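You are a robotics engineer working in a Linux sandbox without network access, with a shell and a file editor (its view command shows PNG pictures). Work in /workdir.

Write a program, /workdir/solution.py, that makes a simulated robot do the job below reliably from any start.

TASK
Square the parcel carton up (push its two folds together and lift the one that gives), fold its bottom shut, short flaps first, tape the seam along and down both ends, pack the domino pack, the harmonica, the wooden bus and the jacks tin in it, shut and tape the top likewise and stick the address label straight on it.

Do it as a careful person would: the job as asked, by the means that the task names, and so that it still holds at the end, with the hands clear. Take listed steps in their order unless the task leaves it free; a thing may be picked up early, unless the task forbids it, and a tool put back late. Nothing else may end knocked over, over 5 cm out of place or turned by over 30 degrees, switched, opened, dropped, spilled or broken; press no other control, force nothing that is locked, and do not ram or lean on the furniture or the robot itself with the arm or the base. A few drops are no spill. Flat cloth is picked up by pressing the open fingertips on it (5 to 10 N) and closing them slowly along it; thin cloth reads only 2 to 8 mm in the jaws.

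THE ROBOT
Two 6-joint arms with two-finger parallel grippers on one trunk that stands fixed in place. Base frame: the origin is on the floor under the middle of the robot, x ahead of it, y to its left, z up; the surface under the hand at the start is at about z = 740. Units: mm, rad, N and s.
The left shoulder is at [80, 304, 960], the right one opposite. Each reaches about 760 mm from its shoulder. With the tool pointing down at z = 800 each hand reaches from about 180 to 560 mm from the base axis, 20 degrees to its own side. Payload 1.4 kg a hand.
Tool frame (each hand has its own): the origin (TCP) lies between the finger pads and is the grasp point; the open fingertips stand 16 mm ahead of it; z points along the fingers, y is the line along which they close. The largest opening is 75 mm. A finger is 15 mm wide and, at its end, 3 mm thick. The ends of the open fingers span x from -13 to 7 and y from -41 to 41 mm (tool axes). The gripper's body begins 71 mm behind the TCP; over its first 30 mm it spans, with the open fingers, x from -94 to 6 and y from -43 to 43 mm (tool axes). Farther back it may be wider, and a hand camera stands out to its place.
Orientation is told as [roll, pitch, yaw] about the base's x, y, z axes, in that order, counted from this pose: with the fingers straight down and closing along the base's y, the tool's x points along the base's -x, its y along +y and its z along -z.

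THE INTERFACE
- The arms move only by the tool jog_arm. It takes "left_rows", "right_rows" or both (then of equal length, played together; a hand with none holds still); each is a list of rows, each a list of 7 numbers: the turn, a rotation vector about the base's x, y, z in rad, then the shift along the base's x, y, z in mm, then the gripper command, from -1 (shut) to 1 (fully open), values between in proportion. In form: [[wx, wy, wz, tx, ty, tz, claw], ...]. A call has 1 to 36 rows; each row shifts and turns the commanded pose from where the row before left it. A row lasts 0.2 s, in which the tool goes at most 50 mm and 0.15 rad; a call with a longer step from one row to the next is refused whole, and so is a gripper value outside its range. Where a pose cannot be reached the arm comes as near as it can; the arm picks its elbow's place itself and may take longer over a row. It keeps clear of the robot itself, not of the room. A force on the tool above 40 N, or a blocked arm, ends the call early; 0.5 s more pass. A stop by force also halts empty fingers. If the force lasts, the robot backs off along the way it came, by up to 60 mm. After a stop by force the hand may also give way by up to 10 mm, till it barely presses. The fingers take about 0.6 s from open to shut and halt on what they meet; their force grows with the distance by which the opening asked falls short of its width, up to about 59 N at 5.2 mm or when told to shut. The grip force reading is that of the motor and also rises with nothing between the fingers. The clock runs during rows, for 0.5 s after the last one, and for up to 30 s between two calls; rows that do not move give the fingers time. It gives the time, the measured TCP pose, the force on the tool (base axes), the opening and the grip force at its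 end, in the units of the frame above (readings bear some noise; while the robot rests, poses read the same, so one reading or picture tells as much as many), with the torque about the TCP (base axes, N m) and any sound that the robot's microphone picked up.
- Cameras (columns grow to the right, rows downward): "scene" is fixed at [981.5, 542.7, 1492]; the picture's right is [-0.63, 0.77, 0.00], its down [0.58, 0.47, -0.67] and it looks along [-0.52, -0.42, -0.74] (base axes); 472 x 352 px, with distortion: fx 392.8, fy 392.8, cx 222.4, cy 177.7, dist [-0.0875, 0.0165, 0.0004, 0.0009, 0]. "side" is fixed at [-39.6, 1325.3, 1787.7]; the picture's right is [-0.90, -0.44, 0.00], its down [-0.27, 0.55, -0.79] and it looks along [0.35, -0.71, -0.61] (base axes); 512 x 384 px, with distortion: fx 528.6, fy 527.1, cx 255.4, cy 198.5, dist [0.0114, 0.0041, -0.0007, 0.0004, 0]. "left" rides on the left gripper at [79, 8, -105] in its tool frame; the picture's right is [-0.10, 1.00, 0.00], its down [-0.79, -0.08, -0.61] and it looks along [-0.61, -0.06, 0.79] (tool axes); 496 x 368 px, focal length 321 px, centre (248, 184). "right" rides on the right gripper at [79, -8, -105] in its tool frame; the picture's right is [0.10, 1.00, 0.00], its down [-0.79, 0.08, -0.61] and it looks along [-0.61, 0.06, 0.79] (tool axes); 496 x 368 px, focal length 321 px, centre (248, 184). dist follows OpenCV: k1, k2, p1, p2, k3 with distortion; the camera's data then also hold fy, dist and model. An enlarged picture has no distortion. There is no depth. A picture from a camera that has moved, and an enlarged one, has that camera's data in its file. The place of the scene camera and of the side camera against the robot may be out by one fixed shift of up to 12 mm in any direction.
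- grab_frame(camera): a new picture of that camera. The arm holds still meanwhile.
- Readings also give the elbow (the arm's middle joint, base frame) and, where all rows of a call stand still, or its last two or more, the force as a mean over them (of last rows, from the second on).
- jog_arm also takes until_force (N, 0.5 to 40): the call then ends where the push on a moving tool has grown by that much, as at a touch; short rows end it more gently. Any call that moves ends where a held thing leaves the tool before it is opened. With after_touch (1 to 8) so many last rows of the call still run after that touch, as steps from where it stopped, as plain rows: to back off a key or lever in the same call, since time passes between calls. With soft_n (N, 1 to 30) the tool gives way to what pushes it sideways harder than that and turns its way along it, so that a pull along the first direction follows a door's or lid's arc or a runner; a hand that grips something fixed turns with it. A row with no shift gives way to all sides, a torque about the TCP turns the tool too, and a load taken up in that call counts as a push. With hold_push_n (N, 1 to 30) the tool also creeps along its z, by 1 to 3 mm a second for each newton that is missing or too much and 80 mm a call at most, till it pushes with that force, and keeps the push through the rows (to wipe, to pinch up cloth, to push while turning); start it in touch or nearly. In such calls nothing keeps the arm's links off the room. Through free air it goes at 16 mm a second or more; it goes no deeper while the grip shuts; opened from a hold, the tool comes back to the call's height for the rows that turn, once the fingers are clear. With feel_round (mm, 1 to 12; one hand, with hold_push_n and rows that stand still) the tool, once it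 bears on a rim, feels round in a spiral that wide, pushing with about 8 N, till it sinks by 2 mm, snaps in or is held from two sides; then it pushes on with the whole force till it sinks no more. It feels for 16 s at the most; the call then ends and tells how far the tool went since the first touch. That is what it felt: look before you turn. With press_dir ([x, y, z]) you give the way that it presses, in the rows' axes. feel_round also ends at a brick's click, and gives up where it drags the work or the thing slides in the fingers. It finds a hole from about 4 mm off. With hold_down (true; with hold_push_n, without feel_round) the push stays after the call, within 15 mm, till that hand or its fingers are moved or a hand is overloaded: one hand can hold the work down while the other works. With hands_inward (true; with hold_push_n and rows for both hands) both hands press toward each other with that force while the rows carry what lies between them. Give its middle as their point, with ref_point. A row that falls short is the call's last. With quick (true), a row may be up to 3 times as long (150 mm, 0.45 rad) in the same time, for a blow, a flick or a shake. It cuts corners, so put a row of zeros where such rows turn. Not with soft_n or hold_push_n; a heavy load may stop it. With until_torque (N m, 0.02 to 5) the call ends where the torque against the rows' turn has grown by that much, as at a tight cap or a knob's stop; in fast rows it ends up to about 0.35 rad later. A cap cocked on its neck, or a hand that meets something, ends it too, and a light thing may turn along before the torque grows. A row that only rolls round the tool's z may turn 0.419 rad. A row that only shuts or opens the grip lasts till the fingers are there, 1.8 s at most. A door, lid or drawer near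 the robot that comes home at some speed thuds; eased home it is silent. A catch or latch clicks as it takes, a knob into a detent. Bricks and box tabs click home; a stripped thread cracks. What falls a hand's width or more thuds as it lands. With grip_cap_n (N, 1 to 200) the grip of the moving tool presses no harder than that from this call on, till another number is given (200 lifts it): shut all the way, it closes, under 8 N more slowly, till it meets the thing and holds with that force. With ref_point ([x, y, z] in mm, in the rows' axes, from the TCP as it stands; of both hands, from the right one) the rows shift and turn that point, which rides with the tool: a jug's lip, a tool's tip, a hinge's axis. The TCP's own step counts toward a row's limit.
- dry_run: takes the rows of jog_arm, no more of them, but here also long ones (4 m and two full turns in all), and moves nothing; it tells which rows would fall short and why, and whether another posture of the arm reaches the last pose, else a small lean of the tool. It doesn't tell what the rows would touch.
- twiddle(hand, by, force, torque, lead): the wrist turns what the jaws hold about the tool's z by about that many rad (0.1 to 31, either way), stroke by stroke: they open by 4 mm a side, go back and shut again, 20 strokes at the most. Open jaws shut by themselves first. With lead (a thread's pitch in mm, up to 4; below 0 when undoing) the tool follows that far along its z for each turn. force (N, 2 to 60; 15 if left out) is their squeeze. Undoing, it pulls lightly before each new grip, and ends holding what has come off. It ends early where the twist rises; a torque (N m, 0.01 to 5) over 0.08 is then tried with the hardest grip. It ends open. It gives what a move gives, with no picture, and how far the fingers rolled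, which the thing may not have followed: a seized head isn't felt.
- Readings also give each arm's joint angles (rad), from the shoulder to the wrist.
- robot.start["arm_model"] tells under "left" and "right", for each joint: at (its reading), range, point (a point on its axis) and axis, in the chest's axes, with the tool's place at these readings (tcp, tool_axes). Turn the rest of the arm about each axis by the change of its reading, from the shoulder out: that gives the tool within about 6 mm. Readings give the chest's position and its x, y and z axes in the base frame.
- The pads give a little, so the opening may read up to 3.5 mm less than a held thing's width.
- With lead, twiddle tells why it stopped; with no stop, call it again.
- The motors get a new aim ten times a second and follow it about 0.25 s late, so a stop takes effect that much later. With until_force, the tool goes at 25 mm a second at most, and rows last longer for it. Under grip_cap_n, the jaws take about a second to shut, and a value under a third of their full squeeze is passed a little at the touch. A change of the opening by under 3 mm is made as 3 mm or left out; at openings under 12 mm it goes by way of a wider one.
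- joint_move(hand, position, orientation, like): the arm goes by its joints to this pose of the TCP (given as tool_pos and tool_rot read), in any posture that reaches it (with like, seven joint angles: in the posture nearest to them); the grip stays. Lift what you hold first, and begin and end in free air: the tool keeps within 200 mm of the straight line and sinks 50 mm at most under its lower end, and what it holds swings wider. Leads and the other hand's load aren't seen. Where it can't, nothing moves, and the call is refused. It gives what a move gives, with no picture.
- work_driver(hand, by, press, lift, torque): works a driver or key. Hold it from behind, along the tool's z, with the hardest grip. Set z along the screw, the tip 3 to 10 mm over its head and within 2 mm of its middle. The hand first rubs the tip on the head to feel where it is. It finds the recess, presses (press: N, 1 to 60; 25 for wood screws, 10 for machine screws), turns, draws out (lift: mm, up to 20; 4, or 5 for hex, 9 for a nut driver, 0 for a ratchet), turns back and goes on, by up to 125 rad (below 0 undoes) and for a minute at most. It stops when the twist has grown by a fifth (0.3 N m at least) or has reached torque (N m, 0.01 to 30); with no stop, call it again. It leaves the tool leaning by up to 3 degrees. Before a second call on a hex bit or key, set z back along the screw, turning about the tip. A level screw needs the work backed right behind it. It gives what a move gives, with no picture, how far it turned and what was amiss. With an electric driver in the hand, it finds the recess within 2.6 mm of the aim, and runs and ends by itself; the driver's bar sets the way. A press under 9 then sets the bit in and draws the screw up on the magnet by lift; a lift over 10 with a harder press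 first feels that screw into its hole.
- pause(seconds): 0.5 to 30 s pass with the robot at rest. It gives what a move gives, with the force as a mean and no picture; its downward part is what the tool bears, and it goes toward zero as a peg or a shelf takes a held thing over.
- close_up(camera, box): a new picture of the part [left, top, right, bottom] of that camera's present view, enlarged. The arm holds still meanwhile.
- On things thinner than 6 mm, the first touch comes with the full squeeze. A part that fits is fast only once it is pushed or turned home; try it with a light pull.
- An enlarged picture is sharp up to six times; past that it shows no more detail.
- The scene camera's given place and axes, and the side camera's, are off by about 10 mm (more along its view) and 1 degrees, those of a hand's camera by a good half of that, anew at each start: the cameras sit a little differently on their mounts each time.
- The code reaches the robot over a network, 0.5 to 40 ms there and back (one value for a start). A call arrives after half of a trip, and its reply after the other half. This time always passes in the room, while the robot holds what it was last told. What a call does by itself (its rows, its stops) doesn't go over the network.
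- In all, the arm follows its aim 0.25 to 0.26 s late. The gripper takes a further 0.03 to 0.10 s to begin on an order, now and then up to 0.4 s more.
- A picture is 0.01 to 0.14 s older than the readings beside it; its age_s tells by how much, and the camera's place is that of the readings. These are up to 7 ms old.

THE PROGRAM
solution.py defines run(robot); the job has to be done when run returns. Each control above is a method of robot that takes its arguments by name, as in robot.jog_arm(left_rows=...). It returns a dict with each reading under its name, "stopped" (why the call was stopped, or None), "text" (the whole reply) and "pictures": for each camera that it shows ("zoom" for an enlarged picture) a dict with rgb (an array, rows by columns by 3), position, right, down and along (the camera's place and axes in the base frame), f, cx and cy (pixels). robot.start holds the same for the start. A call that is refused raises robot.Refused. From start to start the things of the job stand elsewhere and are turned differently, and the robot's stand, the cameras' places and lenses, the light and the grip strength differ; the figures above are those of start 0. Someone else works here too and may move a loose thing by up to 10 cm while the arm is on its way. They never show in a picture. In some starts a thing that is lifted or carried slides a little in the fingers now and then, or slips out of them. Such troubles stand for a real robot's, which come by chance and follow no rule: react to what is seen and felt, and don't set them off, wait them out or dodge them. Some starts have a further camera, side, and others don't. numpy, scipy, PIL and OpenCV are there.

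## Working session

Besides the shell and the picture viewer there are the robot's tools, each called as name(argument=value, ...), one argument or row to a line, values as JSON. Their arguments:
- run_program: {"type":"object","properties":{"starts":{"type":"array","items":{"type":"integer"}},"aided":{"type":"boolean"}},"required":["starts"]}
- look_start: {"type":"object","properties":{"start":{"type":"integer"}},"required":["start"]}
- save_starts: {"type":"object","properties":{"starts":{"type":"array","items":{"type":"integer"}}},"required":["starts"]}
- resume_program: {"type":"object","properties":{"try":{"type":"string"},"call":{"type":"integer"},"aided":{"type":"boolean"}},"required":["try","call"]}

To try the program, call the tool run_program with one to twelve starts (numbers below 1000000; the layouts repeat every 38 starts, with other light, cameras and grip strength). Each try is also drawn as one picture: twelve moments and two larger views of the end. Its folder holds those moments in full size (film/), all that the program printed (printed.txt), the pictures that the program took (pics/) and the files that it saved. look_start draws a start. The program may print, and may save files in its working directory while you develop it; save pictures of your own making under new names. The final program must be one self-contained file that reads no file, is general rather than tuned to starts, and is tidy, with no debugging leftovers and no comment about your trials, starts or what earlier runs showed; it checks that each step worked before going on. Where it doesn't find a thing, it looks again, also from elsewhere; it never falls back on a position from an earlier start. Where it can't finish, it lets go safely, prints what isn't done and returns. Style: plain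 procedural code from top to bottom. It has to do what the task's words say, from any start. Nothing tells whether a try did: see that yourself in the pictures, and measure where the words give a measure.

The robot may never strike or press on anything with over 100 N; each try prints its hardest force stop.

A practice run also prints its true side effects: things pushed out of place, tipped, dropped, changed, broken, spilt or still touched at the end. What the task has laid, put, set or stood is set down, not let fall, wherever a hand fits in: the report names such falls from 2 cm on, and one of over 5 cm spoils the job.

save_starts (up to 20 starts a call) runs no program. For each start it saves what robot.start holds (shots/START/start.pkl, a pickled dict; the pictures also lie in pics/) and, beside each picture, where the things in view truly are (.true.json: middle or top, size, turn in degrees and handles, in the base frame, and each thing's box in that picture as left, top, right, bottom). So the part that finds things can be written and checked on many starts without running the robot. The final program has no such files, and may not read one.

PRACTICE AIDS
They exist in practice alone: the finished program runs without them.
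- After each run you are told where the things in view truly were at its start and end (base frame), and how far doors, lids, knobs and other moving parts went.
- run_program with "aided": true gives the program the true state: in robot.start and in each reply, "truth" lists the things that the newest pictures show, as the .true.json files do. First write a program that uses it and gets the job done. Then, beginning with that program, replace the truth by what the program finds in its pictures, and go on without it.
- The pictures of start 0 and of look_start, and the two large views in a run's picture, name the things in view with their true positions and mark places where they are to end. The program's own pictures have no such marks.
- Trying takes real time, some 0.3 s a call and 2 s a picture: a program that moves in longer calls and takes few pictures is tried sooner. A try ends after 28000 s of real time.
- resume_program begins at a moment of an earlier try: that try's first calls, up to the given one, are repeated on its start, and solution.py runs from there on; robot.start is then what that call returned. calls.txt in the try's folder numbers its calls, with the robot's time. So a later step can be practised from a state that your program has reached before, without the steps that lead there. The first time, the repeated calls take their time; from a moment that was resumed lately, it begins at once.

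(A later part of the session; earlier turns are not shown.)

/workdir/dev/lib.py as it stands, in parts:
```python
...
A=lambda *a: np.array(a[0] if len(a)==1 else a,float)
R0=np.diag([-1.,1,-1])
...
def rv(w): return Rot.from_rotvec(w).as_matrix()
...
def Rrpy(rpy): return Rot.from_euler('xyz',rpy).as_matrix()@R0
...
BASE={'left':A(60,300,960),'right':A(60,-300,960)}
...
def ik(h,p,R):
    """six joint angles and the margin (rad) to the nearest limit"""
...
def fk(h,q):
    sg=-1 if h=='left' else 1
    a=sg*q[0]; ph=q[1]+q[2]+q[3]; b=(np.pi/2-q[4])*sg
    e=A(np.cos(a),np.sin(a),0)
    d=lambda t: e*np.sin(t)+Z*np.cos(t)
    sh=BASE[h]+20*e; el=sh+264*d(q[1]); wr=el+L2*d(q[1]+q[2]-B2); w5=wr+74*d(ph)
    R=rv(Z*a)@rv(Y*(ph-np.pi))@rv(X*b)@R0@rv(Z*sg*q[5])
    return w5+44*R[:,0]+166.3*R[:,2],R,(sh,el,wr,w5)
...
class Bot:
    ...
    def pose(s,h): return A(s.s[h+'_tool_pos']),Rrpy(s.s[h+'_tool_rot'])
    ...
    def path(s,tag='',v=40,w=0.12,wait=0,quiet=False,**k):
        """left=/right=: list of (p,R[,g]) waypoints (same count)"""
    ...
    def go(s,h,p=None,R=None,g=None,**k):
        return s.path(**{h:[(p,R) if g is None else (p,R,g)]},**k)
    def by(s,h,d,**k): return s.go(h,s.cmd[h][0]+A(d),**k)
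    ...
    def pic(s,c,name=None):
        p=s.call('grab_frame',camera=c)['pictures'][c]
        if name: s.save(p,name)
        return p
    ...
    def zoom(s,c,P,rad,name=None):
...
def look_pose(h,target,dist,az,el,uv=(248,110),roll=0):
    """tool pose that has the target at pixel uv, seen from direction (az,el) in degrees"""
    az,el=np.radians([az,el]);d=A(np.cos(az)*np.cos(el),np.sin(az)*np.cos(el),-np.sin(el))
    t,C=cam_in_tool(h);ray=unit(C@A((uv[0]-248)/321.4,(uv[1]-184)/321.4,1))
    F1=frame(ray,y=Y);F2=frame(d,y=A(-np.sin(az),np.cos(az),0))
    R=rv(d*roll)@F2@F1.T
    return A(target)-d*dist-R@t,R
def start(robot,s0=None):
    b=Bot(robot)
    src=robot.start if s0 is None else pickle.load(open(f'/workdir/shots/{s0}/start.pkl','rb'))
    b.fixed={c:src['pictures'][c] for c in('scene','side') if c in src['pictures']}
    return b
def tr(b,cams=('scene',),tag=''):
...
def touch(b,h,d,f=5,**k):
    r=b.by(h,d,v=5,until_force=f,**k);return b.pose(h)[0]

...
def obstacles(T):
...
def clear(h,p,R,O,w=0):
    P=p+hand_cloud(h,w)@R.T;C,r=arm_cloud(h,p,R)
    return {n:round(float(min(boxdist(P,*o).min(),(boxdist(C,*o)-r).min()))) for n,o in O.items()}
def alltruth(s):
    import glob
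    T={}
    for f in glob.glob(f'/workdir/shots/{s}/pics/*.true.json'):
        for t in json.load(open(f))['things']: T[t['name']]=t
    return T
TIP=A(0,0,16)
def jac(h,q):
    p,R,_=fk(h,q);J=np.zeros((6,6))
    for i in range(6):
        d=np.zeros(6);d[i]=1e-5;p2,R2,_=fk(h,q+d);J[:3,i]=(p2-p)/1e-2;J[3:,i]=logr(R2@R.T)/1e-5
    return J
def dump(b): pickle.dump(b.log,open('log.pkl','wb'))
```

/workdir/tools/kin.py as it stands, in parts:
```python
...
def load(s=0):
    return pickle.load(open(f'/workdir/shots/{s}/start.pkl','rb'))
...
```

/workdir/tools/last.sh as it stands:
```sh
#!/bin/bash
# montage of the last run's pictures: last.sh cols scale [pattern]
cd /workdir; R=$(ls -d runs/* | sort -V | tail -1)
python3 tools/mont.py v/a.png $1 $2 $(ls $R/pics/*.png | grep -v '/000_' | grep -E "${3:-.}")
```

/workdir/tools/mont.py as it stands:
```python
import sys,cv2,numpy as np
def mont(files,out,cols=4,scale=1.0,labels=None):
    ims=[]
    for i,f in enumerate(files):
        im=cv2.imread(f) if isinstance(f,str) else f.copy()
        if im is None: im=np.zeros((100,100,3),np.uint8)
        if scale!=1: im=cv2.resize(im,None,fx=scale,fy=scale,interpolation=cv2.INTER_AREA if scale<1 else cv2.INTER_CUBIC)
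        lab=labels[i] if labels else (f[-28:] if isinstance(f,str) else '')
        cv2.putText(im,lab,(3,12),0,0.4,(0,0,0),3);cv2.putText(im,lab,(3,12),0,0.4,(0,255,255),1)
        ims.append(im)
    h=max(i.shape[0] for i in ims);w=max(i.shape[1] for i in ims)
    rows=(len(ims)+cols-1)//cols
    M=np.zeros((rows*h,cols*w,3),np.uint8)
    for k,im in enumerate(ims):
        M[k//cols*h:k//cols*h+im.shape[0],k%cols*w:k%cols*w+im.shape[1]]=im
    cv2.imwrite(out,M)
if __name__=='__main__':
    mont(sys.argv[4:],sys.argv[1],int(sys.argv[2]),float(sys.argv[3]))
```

run_program(
  starts=[8],
  aided=true,
)

```text
start 8: the program ran to its end; ended at 20 s after 20 calls; force stops 0; side effects: parcel is still touched; parcel back is still touched; picture: runs/011_start8/film.png
truly, at the start (base frame, mm): parcel carton middle [460.0, 7.0, 751.0], turned -91.0 degrees; domino pack middle [360.0, 336.0, 763.0], turned -15.0 degrees; parcel carton inside top [420.0, 7.0, 827.0], turned -91.0 degrees; harmonica middle [304.0, 18.0, 759.0], turned 97.0 degrees; wooden bus middle [570.0, -515.0, 764.0], turned -41.0 degrees; jacks tin middle [476.0, 356.0, 763.0], turned 163.0 degrees; address label middle [533.0, 240.0, 824.0], turned -91.0 degrees; parcel carton back bottom flap middle [373.0, -141.0, 760.0], turned to 0.0 degrees (shut 90.0, open 0.0); parcel carton back wall middle [456.0, -143.0, 760.0], turned to 178.0 degrees (shut 90.0, open 0.0); parcel carton front bottom flap middle [376.0, 8.0, 751.0], turned to 0.0 degrees (shut 90.0, open 0.0); packing board middle [458.0, -68.0, 744.0], turned -91.0 degrees; teal painting shirt middle [431.0, 529.0, 772.0], its own corners (two of the hem, then the upper outer ends) [[346.0, 515.0, 742.0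], [423.0, 533.0, 741.0], [479.0, 431.0, 741.0], [374.0, 603.0, 741.0]], the middle of its top edge [521.0, 502.0, 742.0], 20% lying open; parcel carton left bottom flap middle [381.0, 43.0, 757.0], turned to 0.0 degrees (shut 90.0, open 0.0); parcel carton left wall middle [461.0, 42.0, 757.0], turned to 2.0 degrees (shut 90.0, open 0.0); parcel carton back top flap middle [540.0, -145.0, 760.0], turned to 0.0 degrees (shut 90.0, open 0.0); parcel carton front top flap middle [544.0, 5.0, 751.0], turned to 0.0 degrees (shut 90.0, open 0.0)
truly, at the end (base frame, mm): parcel carton middle [472.0, 31.0, 751.0], turned -93.0 degrees; domino pack middle [360.0, 336.0, 763.0], turned -15.0 degrees; parcel carton inside top [433.0, 33.0, 828.0], turned -93.0 degrees; harmonica middle [304.0, 18.0, 759.0], turned 97.0 degrees; wooden bus middle [570.0, -515.0, 764.0], turned -41.0 degrees; jacks tin middle [476.0, 356.0, 763.0], turned 163.0 degrees; address label middle [533.0, 240.0, 824.0], turned -91.0 degrees; parcel carton right wall middle [462.0, -154.0, 753.0], turned to 2.0 degrees (shut 90.0, open 0.0); parcel carton left wall middle [474.0, 66.0, 757.0], turned to 2.0 degrees (shut 90.0, open 0.0); parcel carton right bottom flap middle [383.0, -149.0, 753.0], turned to -0.0 degrees (shut 90.0, open 0.0); parcel carton left bottom flap middle [394.0, 70.0, 757.0], turned to 0.0 degrees (shut 90.0, open 0.0); parcel carton back wall middle [464.0, -119.0, 760.0], turned to 178.0 degrees (shut 90.0, open 0.0); parcel carton left top flap middle [554.0, 62.0, 757.0], turned to 0.0 degrees (shut 90.0, open 0.0); parcel carton back bottom flap middle [381.0, -114.0, 760.0], turned to 0.0 degrees (shut 90.0, open 0.0); red tape gun middle [435.0, -369.0, 778.0],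 turned 1.0 degrees; parcel carton front bottom flap middle [388.0, 36.0, 751.0], turned to 0.0 degrees (shut 90.0, open 0.0)
truly, parts that move: parcel carton back bottom flap turns from 90 (shut) to 0 (open) degrees: 0 at the start, 0 to 0 on the way, 0 at the end; parcel carton back wall turns from 90 (shut) to 0 (open) degrees: 178 at the start, 178 to 178 on the way, 178 at the end; parcel carton front bottom flap turns from 90 (shut) to 0 (open) degrees: 0 at the start, 0 to 0 on the way, 0 at the end; parcel carton left bottom flap turns from 90 (shut) to 0 (open) degrees: 0 at the start, 0 to 0 on the way, 0 at the end; parcel carton left wall turns from 90 (shut) to 0 (open) degrees: 2 at the start, 2 to 2 on the way, 2 at the end; parcel carton back top flap turns from 90 (shut) to 0 (open) degrees: 0 at the start, 0 to 0 on the way, 0 at the end; parcel carton front top flap turns from 90 (shut) to 0 (open) degrees: 0 at the start, 0 to 0 on the way, 0 at the end; parcel carton left top flap turns from 90 (shut) to 0 (open) degrees: 0 at the start, 0 to 0 on the way, 0 at the end
 fbf=0; lbf=0; ltf=0; lw=2; rbf=-0; rw=2
[11] t=13.6      l [451.3 136.4 765. ] err [20.3 28.7  1.1] [ 5.1 -3.7  7.1] F [ 0.4 11.1  4.4] w 0.0 40.3
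    r [ 440.8 -233.2  777. ] err [  1.3 -25.9  -7.7] [-7.3  0.2 -2.4] F [  0.3 -11.1  -0.9] w 0.0 42.3
  TRUTH  C[465.0, 25.0, 754.0] yaw-92.0 tilt0; Kbf=0; Kw=178; fbf=0; lbf=0; ltf=0; lw=2; rbf=-0; rw=2
[12] t=14.6      l [452.6 136.2 764.6] err [26.3 36.1  0.5] [ 6.8 -5.   9.2] F [-0.2 13.2  5.3] w 0.0 39.7
    r [ 438.3 -230.6  775. ] err [  0.4 -34.5 -11.9] [-9.8  0.5 -3.3] F [  1.1 -12.1  -0.6] w 0.0 42.0
  TRUTH  C[466.0, 26.0, 753.0] yaw-93.0 tilt1; Kbf=0; Kw=178; fbf=0; lbf=0; ltf=0; lw=2; rbf=-0; rw=2
[13] t=15.6      l [453.3 135.9 765.1] err [33.  43.2  0.4] [ 8.7 -6.3 11.1] F [-0.1 17.4  5.4] w 0.0 39.8
    r [ 438.2 -228.6  774.5] err [ -0.6 -44.1 -17.1] [-12.2   0.7  -4.5] F [ -2.5 -18.5   0.4] w 0.0 42.0
  TRUTH  C[467.0, 27.0, 753.0] yaw-93.0 tilt1; Kbf=0; Kw=178; fbf=0; lbf=0; ltf=0; lw=2; rbf=-0; rw=2
[14] t=16.6      l [454.8 135.6 764.7] err [41.2 50.  -0.1] [10.5 -7.9 12.8] F [ 0.2 20.4  9.3] w 0.0 40.2
    r [ 441.7 -225.8  776.3] err [  1.9 -53.9 -21. ] [-15.    0.3  -5.6] F [ -2.  -21.8   0.3] w 0.0 41.8
  TRUTH  C[469.0, 28.0, 753.0] yaw-93.0 tilt1; Kbf=0; Kw=178; fbf=0; lbf=0; ltf=0; lw=2; rbf=-0; rw=2
[15] t=17.5      l [453.9 135.6 764.8] err [48.5 56.8 -0.5] [12.4 -9.3 14.5] F [ 2.4 25.   8.8] w 0.0 39.7
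    r [ 442.6 -222.9  776.5] err [  5.3 -63.8 -25.2] [-18.3  -0.1  -6.8] F [ -2.3 -26.3  -0.3] w 0.0 42.1
  TRUTH  C[469.0, 29.0, 753.0] yaw-92.0 tilt1; Kbf=0; Kw=178; fbf=0; lbf=0; ltf=0; lw=2; rbf=-0; rw=2
[16] t=18.5      l [454.7 134.7 764.6] err [56.6 62.7 -1.1] [ 14.  -10.9  16.1] F [ 1.2 30.  11. ] w 0.0 39.9
    r [ 441.2 -220.8  774.7] err [  7.3 -74.6 -31.7] [-21.2  -0.2  -8.3] F [ -4.2 -31.1   1.5] w 0.0 42.2
  TRUTH  C[470.0, 30.0, 753.0] yaw-93.0 tilt1; Kbf=0; Kw=178; fbf=0; lbf=0; ltf=0; lw=2; rbf=-0; rw=2
[17] t=19.9  STOP    l [462.2 144.3 765.8] err [72.2 78.2 -0.5] [ 18.2 -14.3  20.6] F [-0.1  2.9  1.4] w 0.0 40.0
    r [ 443.  -228.3  773.4] err [ 11.1 -95.9 -40. ] [-27.8  -0.9 -10.9] F [-1.  -2.7  0.1] w 0.0 42.2
    ! stops so far: 1
    ! stopped in row 2 (right hand): the arm was blocked (hand on something outside); the commanded pose is now the measured one
  TRUTH  C[472.0, 31.0, 751.0] yaw-93.0 tilt0; Kbf=0; Kw=178; fbf=0; lbf=0; ltf=0; lw=2; rbf=-0; rw=2
  TRUTH  C[472.0, 31.0, 751.0] yaw-93.0 tilt0; Kbf=0; Kw=178; fbf=0; lbf=0; ltf=0; lw=2; rbf=-0; rw=2
```

```bash
cd /workdir; tools/last.sh 3 1; cat > /tmp/t.py <<'E'
import sys,glob;sys.path.insert(0,'/workdir/dev')
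from lib import *
np.set_printoptions(precision=2)
L=pickle.load(open(sorted(glob.glob('/workdir/runs/*/log.pkl'))[-1],'rb'))
for h in BASE:
  for r in L:
    if 'cmd' in r and not r['stopped']:
        q=ik(h,A(r[h+'_tool_pos']),Rrpy(r[h+'_tool_rot']))[0];qc=ik(h,*r['cmd'][h])[0]
        tau=-jac(h,q).T@np.r_[r[h+'_force'],r[h+'_ft_torque']]
        if abs(r[h+'_force'][1])>8: print(h,tau,tau/(qc-q))
E
python3 /tmp/t.py
```

```text
left [ 4.44  1.18 -0.13  0.3  -1.6   0.33] [186.95 167.53  20.78  10.65  11.31  10.42]
left [ 5.28  1.35 -0.36  0.33 -1.95  0.36] [204.45 218.59  37.46   7.79  10.23   8.59]
left [ 6.94  1.24 -0.73  0.22 -2.58  0.57] [230.91 106.99  65.91   4.87  10.96  10.1 ]
left [ 8.25  2.62 -0.11  0.75 -3.05  0.64] [232.12 217.81  12.9   14.04  10.98   8.48]
left [10.37  2.54  0.05  0.76 -3.87  0.82] [249.18 134.12  -5.54  14.41  12.14   8.73]
left [12.18  2.94 -0.47  0.77 -4.48  0.98] [257.79 142.78  60.41  12.71  12.49   8.72]
right [ 4.21 -0.42 -0.45 -0.2  -1.9   0.59] [ 364.15  444.79 -109.39    6.84   15.77   11.17]
right [ 4.7  -0.26 -0.2  -0.11 -2.17  0.58] [ 315.42  179.77 -100.63    2.61   13.4     8.24]
right [ 6.79 -0.7  -1.77 -0.94 -2.96  0.88] [311.25 268.33 451.63  18.62  14.69  10.11]
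right [ 8.14 -0.78 -1.84 -0.99 -3.52  1.03] [306.94 219.21 601.12  16.77  14.19   9.42]
right [ 9.83 -1.08 -2.34 -1.18 -4.24  1.28] [  336.91   270.24 -1659.59    15.77    14.       9.63]
right [11.43 -0.97 -3.06 -1.61 -4.92  1.53] [     311.06      171.97 -3056302.61       17.97       13.93        9.94]
```

View /workdir/v/a.png

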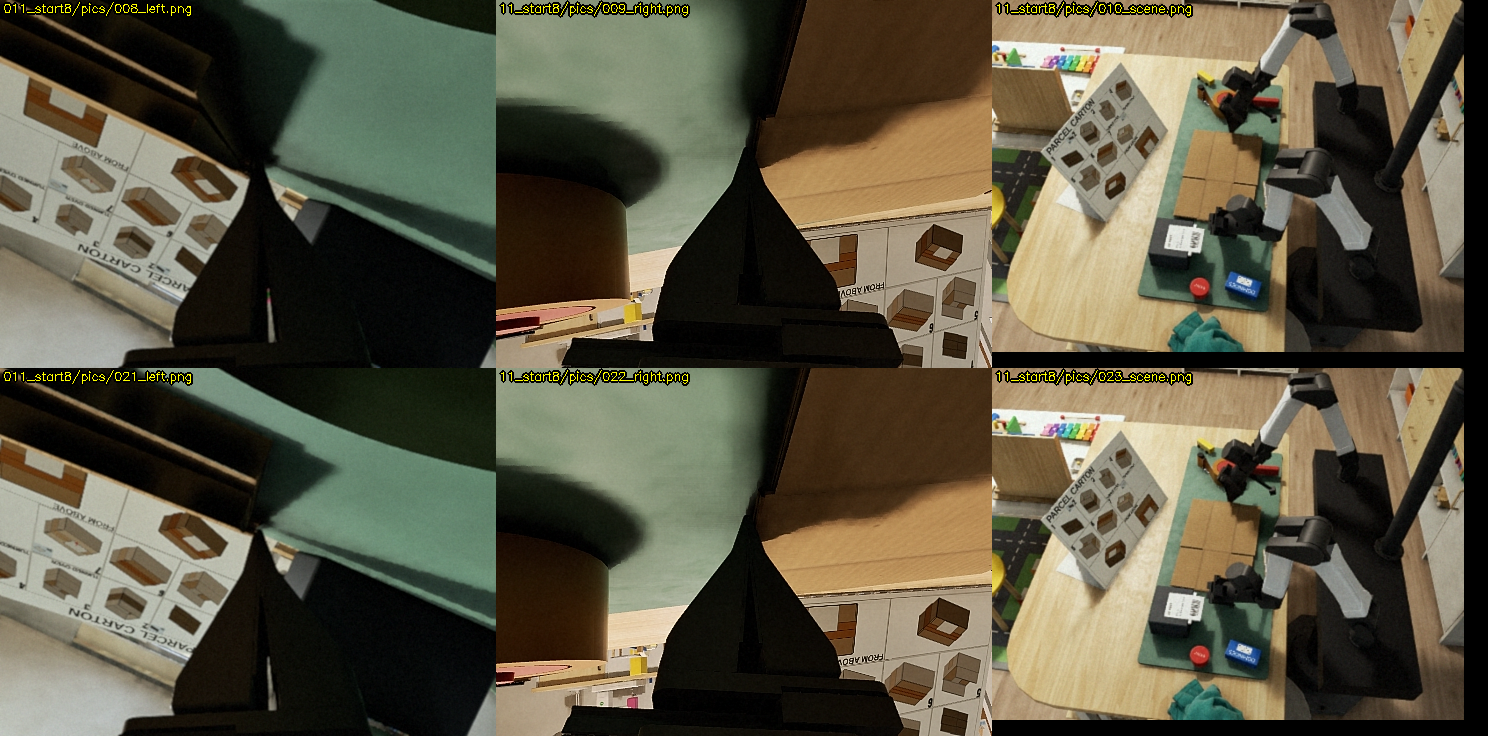

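```bash
cd /workdir; cat > solution.py <<'E'
import sys;sys.path.insert(0,'/workdir/dev')
from lib import *
def run(robot):
    b=start(robot)
    c=A(b.truth['parcel carton']['centre']);x=c[0];yl=c[1]+110;yr=yl-370
    O=obstacles(alltruth(8))
    b.go('left',[300,350,960],R0,quiet=True)
    for i,(h,tg,az,el,dist,rad) in enumerate([('right',A(x-44,yr,757),35,17,190,25),('right',A(x-120,yl-185,757),10,22,170,50),('left',A(x-44,yl,755),-35,15,190,25),('left',A(x-100,yl-120,755),-85,60,200,50)]):
        p,R=look_pose(h,tg,dist,az,el)
        print(clear(h,p,R,O,75))
        b.path(**{h:[(p+80*Z,R),(p,R)]})
        b.pic(h,f'g{i}')
        b.zoom(h,tg,rad,f'g{i}z')
        b.by(h,[0,0,100],quiet=True)
        b.go(h,[300,BASE[h][1],960],R0,quiet=True)
E
```

```text
(no output)
```

run_program(
  starts=[8],
  aided=true,
)

```text
start 8: the program ran to its end; ended at 28 s after 21 calls; force stops 0; side effects: none; picture: runs/012_start8/film.png
truly, at the start (base frame, mm): parcel carton middle [460.0, 7.0, 751.0], turned -91.0 degrees; domino pack middle [360.0, 336.0, 763.0], turned -15.0 degrees; parcel carton inside top [420.0, 7.0, 827.0], turned -91.0 degrees; harmonica middle [304.0, 18.0, 759.0], turned 97.0 degrees; wooden bus middle [570.0, -515.0, 764.0], turned -41.0 degrees; jacks tin middle [476.0, 356.0, 763.0], turned 163.0 degrees; address label middle [533.0, 240.0, 824.0], turned -91.0 degrees; parcel carton back bottom flap middle [373.0, -141.0, 760.0], turned to 0.0 degrees (shut 90.0, open 0.0); parcel carton back wall middle [456.0, -143.0, 760.0], turned to 178.0 degrees (shut 90.0, open 0.0); parcel carton front bottom flap middle [376.0, 8.0, 751.0], turned to 0.0 degrees (shut 90.0, open 0.0); packing board middle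 [458.0, -68.0, 744.0], turned -91.0 degrees; teal painting shirt middle [431.0, 529.0, 772.0], its own corners (two of the hem, then the upper outer ends) [[346.0, 515.0, 742.0], [423.0, 533.0, 741.0], [479.0, 431.0, 741.0], [374.0, 603.0, 741.0]], the middle of its top edge [521.0, 502.0, 742.0], 20% lying open; parcel carton left bottom flap middle [381.0, 43.0, 757.0], turned to 0.0 degrees (shut 90.0, open 0.0); parcel carton left wall middle [461.0, 42.0, 757.0], turned to 2.0 degrees (shut 90.0, open 0.0); parcel carton back top flap middle [540.0, -145.0, 760.0], turned to 0.0 degrees (shut 90.0, open 0.0); parcel carton front top flap middle [544.0, 5.0, 751.0], turned to 0.0 degrees (shut 90.0, open 0.0)
truly, at the end (base frame, mm): parcel carton middle [460.0, 7.0, 751.0], turned -91.0 degrees; domino pack middle [360.0, 336.0, 763.0], turned -15.0 degrees; parcel carton inside top [420.0, 7.0, 827.0], turned -91.0 degrees; harmonica middle [304.0, 18.0, 759.0], turned 97.0 degrees; wooden bus middle [570.0, -515.0, 764.0], turned -41.0 degrees; jacks tin middle [476.0, 356.0, 763.0], turned 163.0 degrees; address label middle [533.0, 240.0, 824.0], turned -91.0 degrees; red tape gun middle [435.0, -369.0, 778.0], turned 1.0 degrees; parcel carton right bottom flap middle [376.0, -177.0, 753.0], turned to -0.0 degrees (shut 90.0, open 0.0); parcel carton back bottom flap middle [373.0, -141.0, 760.0], turned to 0.0 degrees (shut 90.0, open 0.0); teal painting shirt middle [431.0, 529.0, 772.0], its own corners (two of the hem, then the upper outer ends) [[346.0, 515.0, 742.0], [423.0, 533.0, 741.0], [479.0, 431.0, 741.0], [374.0, 603.0, 741.0]], the middle of its top edge [521.0, 502.0, 742.0], 20% lying open; label feeder middle [566.0, 239.0, 786.0],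 turned -91.0 degrees; parcel carton back wall middle [456.0, -143.0, 760.0], turned to 178.0 degrees (shut 90.0, open 0.0); parcel carton left bottom flap middle [381.0, 43.0, 757.0], turned to 0.0 degrees (shut 90.0, open 0.0); parcel carton left wall middle [461.0, 42.0, 757.0], turned to 2.0 degrees (shut 90.0, open 0.0); parcel carton front bottom flap middle [376.0, 8.0, 751.0], turned to 0.0 degrees (shut 90.0, open 0.0)
truly, parts that move: parcel carton back bottom flap turns from 90 (shut) to 0 (open) degrees: 0 at the start, 0 to 0 on the way, 0 at the end; parcel carton back wall turns from 90 (shut) to 0 (open) degrees: 178 at the start, 178 to 178 on the way, 178 at the end; parcel carton front bottom flap turns from 90 (shut) to 0 (open) degrees: 0 at the start, 0 to 0 on the way, 0 at the end; parcel carton left bottom flap turns from 90 (shut) to 0 (open) degrees: 0 at the start, 0 to 0 on the way, 0 at the end; parcel carton left wall turns from 90 (shut) to 0 (open) degrees: 2 at the start, 2 to 2 on the way, 2 at the end; parcel carton back top flap turns from 90 (shut) to 0 (open) degrees: 0 at the start, 0 to 0 on the way, 0 at the end; parcel carton front top flap turns from 90 (shut) to 0 (open) degrees: 0 at the start, 0 to 0 on the way, 0 at the end; parcel carton right bottom flap turns from 90 (shut) to 0 (open) degrees: -0 at the start, -0 to -0 on the way, -0 at the end
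{'domino pack': 535, 'harmonica': 212, 'wooden bus': 220, 'jacks tin': 571, 'address label': 445, 'packing board': 37}
[2] t=4.1      r [ 374.  -280.5  803.4] err [ 1.  -0.8  1.8] [-0.2  0.  -0.1] F [-0.1  0.1  1.7] w 75.0 0.1
{'domino pack': 332, 'harmonica': 12, 'wooden bus': 420, 'jacks tin': 378, 'address label': 266, 'packing board': 33}
[7] t=10.0      r [311.6 -72.  842.8] err [-0.4 -1.9 44.5] [-0.   0.2  0.2] F [0.2 0.8 1. ] w 75.0 0.0
    ! right hand out of reach, approached as far as the arm can: row 9 (row 9: the arm would meet the robot's body; short by 43.0 mm and
{'domino pack': 99, 'harmonica': 57, 'wooden bus': 606, 'jacks tin': 148, 'address label': 81, 'packing board': 34}
[12] t=16.0      l [373.1 145.2 799.4] err [1.3 0.6 1.6] [-0.2  0.3 -0.1] F [-1.1  0.7  0.9] w 75.0 0.0
{'domino pack': 246, 'harmonica': 43, 'wooden bus': 438, 'jacks tin': 283, 'address label': 184, 'packing board': 64}
[17] t=23.3      l [356.7   9.3 833. ] err [0.5 1.  2.3] [-0.1 -0.2  0.3] F [-0.7 -0.6  1. ] w 75.0 0.1
```

```bash
cd /workdir; R=$(ls -d runs/* | tail -1); python3 - $R <<'E'
import sys,glob,cv2;sys.path.insert(0,'tools')
from mont import mont
fs=sorted(glob.glob(sys.argv[1]+'/g*z.png'))
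mont([(255*(cv2.imread(f)[::-1,::-1]/255.)**.55).astype('u1') for f in fs],'v/a.png',2,1.5,fs)
E
```

```text
(no output)
```

View /workdir/v/a.png

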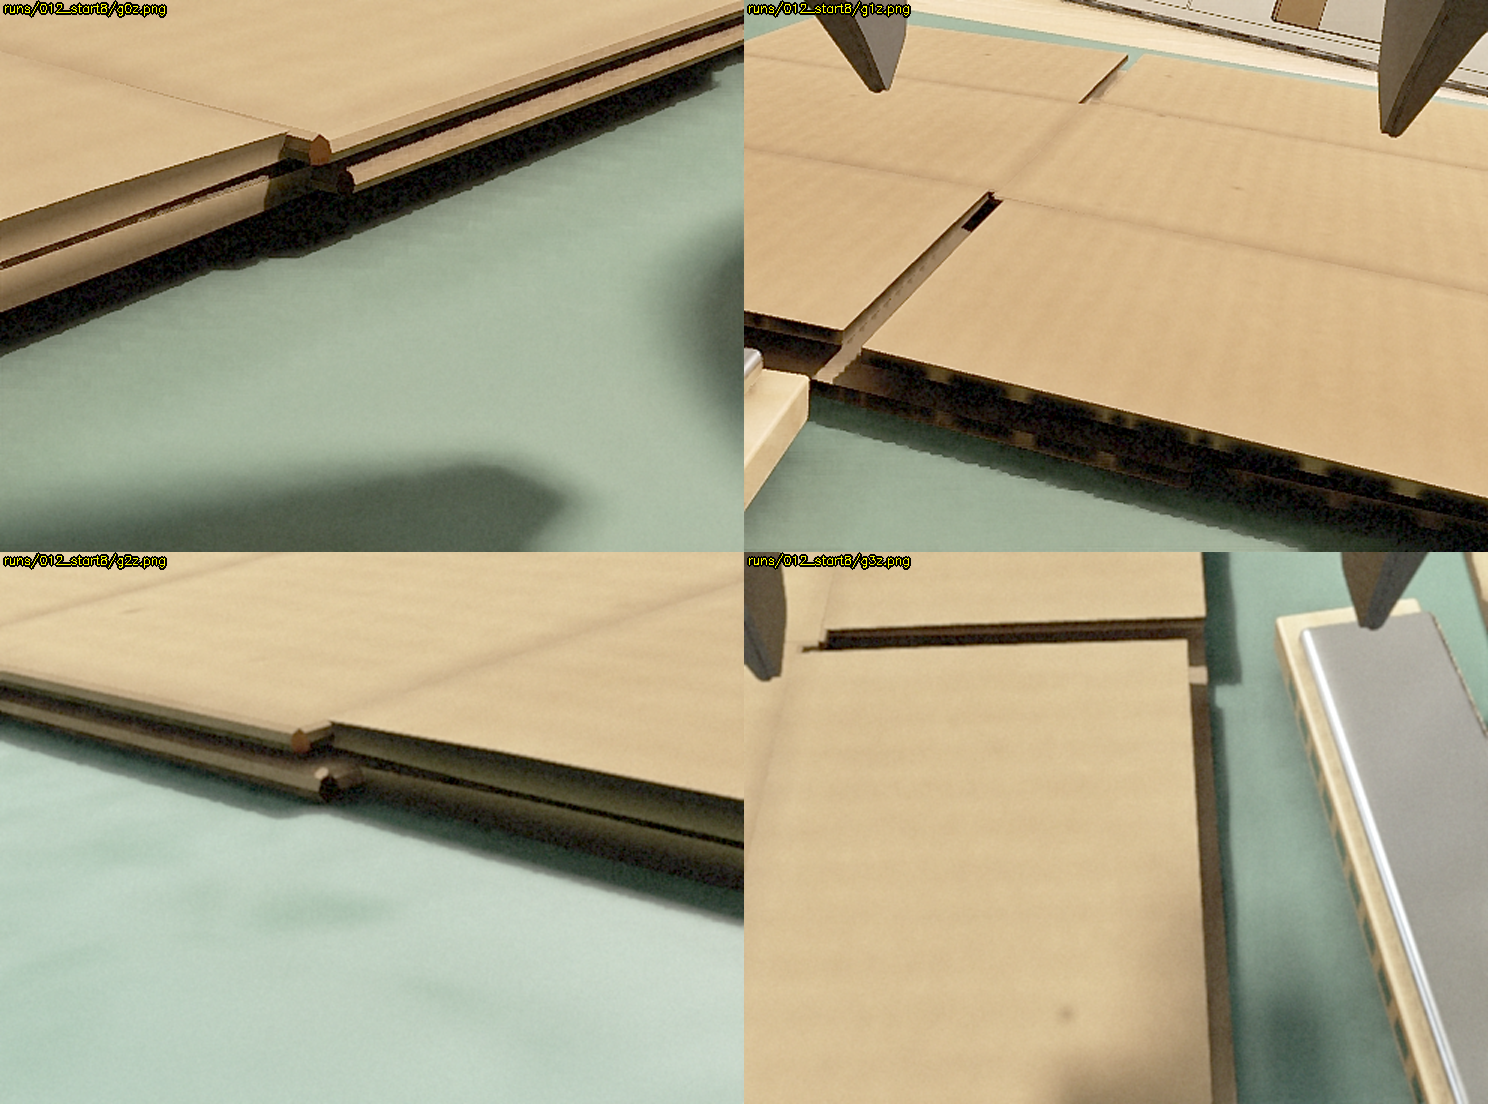

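```bash
cd /workdir; cat >> dev/lib.py <<'E'
KP=A(250,220,220,11,12,9.5)
def push_pose(h,p,R,F,at=TIP):
    """command pose that makes the tool at (p,R) exert force F at the tool point at"""
    q=ik(h,p,R)[0];F=A(F);w=np.r_[F,np.cross(R@at/1000,F)]
    return fk(h,q+jac(h,q).T@w/KP)[:2]
def tip(b,h): p,R=b.pose(h);return p+R@TIP
def at_tip(t,R): return A(t)-R@TIP,R
def ang(b):
    T={t['name']:t for t in b.s['truth']}
    for k in('left wall','right wall'):
        if 'parcel carton '+k in T: return T['parcel carton '+k]['now']
    if 'parcel carton back wall' in T: return 180-T['parcel carton back wall']['now']
E
cat > solution.py <<'E'
import sys;sys.path.insert(0,'/workdir/dev')
from lib import *
def run(robot):
    b=start(robot)
    b.go('left',[300,330,960],R0,quiet=True)
    RP=Rrpy([0,-0.35,0])
    b.path(right=[([455,30,850],RP,1),([455,30,790],RP)],quiet=True)
    p=touch(b,'right',[0,0,-40],quiet=True)
    b.by('right',[0,0,-5],quiet=True)
    b.by('right',[-60,-5,0],v=10);tr(b,())
    b.by('right',[0,0,100],quiet=True)
    c=A(b.truth['parcel carton']['centre']);x=c[0];yl=c[1]+110;yr=yl-370
    RL=rv(X*-0.55)@Rrpy([0,-0.3,0]);RR=rv(X*0.35)@Rrpy([0,-0.3,0])
    tl=A(x,yl+12,775)-RL@TIP;tr_=A(x,yr-12,775)-RR@TIP
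    O=obstacles(alltruth(4));print(clear('left',tl-22*Z,RL,O),clear('right',tr_-22*Z,RR,O))
    b.path(left=[(tl+100*Z,RL,-1),(tl,RL)],right=[(tr_+100*Z,RR,-1),(tr_,RR)],quiet=True)
    pl=touch(b,'left',[0,0,-40],quiet=True);pr=touch(b,'right',[0,0,-40],quiet=True)
    print(tip(b,'left'),tip(b,'right'))
    b.path(left=[(pl+[0,0,-2],RL)],right=[(pr+[0,0,8],RR)],quiet=True)
    p=touch(b,'right',[0,50,0],5)
    tr(b)
    for h in BASE: b.zoom(h,tip(b,h),20,'z'+h)
    dump(b)
E
cat > tools/z.py <<'E'
import sys,glob,cv2;sys.path.insert(0,'/workdir/tools')
from mont import mont
R=sorted(glob.glob('/workdir/runs/*'),key=lambda s:int(s.split('/')[-1].split('_')[0]))[-1]
fs=sorted(glob.glob(R+'/'+sys.argv[1]+'.png'));g=float(sys.argv[4]) if len(sys.argv)>4 else 1
mont([(255*(cv2.imread(f)/255.)**g).astype('u1') for f in fs],'/workdir/v/a.png',int(sys.argv[2]),float(sys.argv[3]),[f.split('/')[-1] for f in fs])
E
```

```text
(no output)
```

run_program(
  starts=[4],
  aided=true,
)

```text
start 4: the program ran to its end; ended at 17 s after 14 calls; force stops 0; side effects: parcel back is still touched; parcel label feed is still touched; picture: runs/013_start4/film.png
truly, at the start (base frame, mm): parcel carton middle [455.0, 105.0, 751.0], turned -90.0 degrees; domino pack middle [312.0, 396.0, 763.0], turned -157.0 degrees; parcel carton inside top [415.0, 105.0, 827.0], turned -90.0 degrees; harmonica middle [306.0, 283.0, 759.0], turned 11.0 degrees; wooden bus middle [540.0, -407.0, 764.0], turned -173.0 degrees; jacks tin middle [515.0, 456.0, 763.0], turned -170.0 degrees; address label middle [523.0, 340.0, 824.0], turned -90.0 degrees; parcel carton back bottom flap middle [371.0, -45.0, 760.0], turned to 0.0 degrees (shut 90.0, open 0.0); parcel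 carton right bottom flap middle [375.0, -80.0, 753.0], turned to -0.0 degrees (shut 90.0, open 0.0); parcel carton front bottom flap middle [371.0, 105.0, 751.0], turned to 0.0 degrees (shut 90.0, open 0.0); parcel carton back wall middle [455.0, -45.0, 760.0], turned to 178.0 degrees (shut 90.0, open 0.0); parcel carton left bottom flap middle [375.0, 140.0, 757.0], turned to 0.0 degrees (shut 90.0, open 0.0); parcel carton right wall middle [455.0, -80.0, 753.0], turned to 2.0 degrees (shut 90.0, open 0.0); packing board middle [455.0, 30.0, 744.0], turned -90.0 degrees; parcel carton left wall middle [455.0, 140.0, 757.0], turned to 2.0 degrees (shut 90.0, open 0.0); parcel carton back top flap middle [539.0, -45.0, 760.0], turned to 0.0 degrees (shut 90.0, open 0.0)
truly, at the end (base frame, mm): parcel carton middle [442.0, 141.0, 751.0], turned -90.0 degrees; domino pack middle [312.0, 396.0, 763.0], turned -157.0 degrees; parcel carton inside top [402.0, 141.0, 827.0], turned -90.0 degrees; harmonica middle [306.0, 283.0, 759.0], turned 11.0 degrees; wooden bus middle [540.0, -407.0, 764.0], turned -173.0 degrees; jacks tin middle [515.0, 456.0, 763.0], turned -170.0 degrees; address label middle [523.0, 340.0, 824.0], turned -90.0 degrees; parcel carton left wall middle [441.0, 176.0, 757.0], turned to 2.0 degrees (shut 90.0, open 0.0); parcel carton right wall middle [443.0, -44.0, 753.0], turned to 2.0 degrees (shut 90.0, open 0.0); parcel carton left bottom flap middle [361.0, 176.0, 757.0], turned to 0.0 degrees (shut 90.0, open 0.0); parcel carton right bottom flap middle [363.0, -44.0, 753.0], turned to -0.0 degrees (shut 90.0, open 0.0); parcel carton left top flap middle [521.0, 177.0, 757.0], turned to 0.0 degrees (shut 90.0, open 0.0); parcel carton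 back wall middle [442.0, -9.0, 760.0], turned to 178.0 degrees (shut 90.0, open 0.0); parcel carton front bottom flap middle [358.0, 141.0, 751.0], turned to 0.0 degrees (shut 90.0, open 0.0); parcel carton right top flap middle [523.0, -43.0, 753.0], turned to -0.0 degrees (shut 90.0, open 0.0); parcel carton front top flap middle [525.0, 142.0, 751.0], turned to 0.0 degrees (shut 90.0, open 0.0)
truly, parts that move: parcel carton back bottom flap turns from 90 (shut) to 0 (open) degrees: 0 at the start, 0 to 0 on the way, 0 at the end; parcel carton right bottom flap turns from 90 (shut) to 0 (open) degrees: -0 at the start, -0 to -0 on the way, -0 at the end; parcel carton front bottom flap turns from 90 (shut) to 0 (open) degrees: 0 at the start, 0 to 0 on the way, 0 at the end; parcel carton back wall turns from 90 (shut) to 0 (open) degrees: 178 at the start, 178 to 178 on the way, 178 at the end; parcel carton left bottom flap turns from 90 (shut) to 0 (open) degrees: 0 at the start, 0 to 0 on the way, 0 at the end; parcel carton right wall turns from 90 (shut) to 0 (open) degrees: 2 at the start, 2 to 2 on the way, 2 at the end; parcel carton left wall turns from 90 (shut) to 0 (open) degrees: 2 at the start, 2 to 2 on the way, 2 at the end; parcel carton back top flap turns from 90 (shut) to 0 (open) degrees: 0 at the start, 0 to 0 on the way, 0 at the end
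[5] t=7.0      r [408.8  31.4 781.8] err [13.9  6.2  3.7] [ 0.7 -3.1 -0.7] F [3.6 1.5 3.8] w 75.0 0.1
  TRUTH  C[439.0, 106.0, 751.0] yaw-89.0 tilt0; Kbf=0; Ktf=0; Kw=178; fbf=0; ftf=0; lbf=0; lw=2; rbf=-0; rtf=-0; rw=2
{'domino pack': 79, 'harmonica': 49, 'wooden bus': 622, 'jacks tin': 111, 'address label': 0, 'packing board': 1} {'domino pack': 529, 'harmonica': 438, 'wooden bus': 159, 'jacks tin': 587, 'address label': 458, 'packing board': 1}
[433.6 227.1 770.4] [ 437.9 -165.9  752.6]
[11] t=16.7      r [ 433.1 -122.1  775.1] err [-0.1 -1.1  0.1] [-0.3 -0.1  0.3] F [-1.7 -1.   1. ] w 0.0 42.5
  TRUTH  C[442.0, 141.0, 751.0] yaw-90.0 tilt0; Kw=178; fbf=0; ftf=0; lbf=0; ltf=0; lw=2; rbf=-0; rtf=-0; rw=2
```

```bash
cd /workdir; python3 tools/z.py 'z*' 2 1 0.5; tail -3 $(ls -d runs/* | tail -1)/calls.txt
```

```text
12 16.7 s grab_frame
13 16.7 s close_up
14 16.8 s close_up
```

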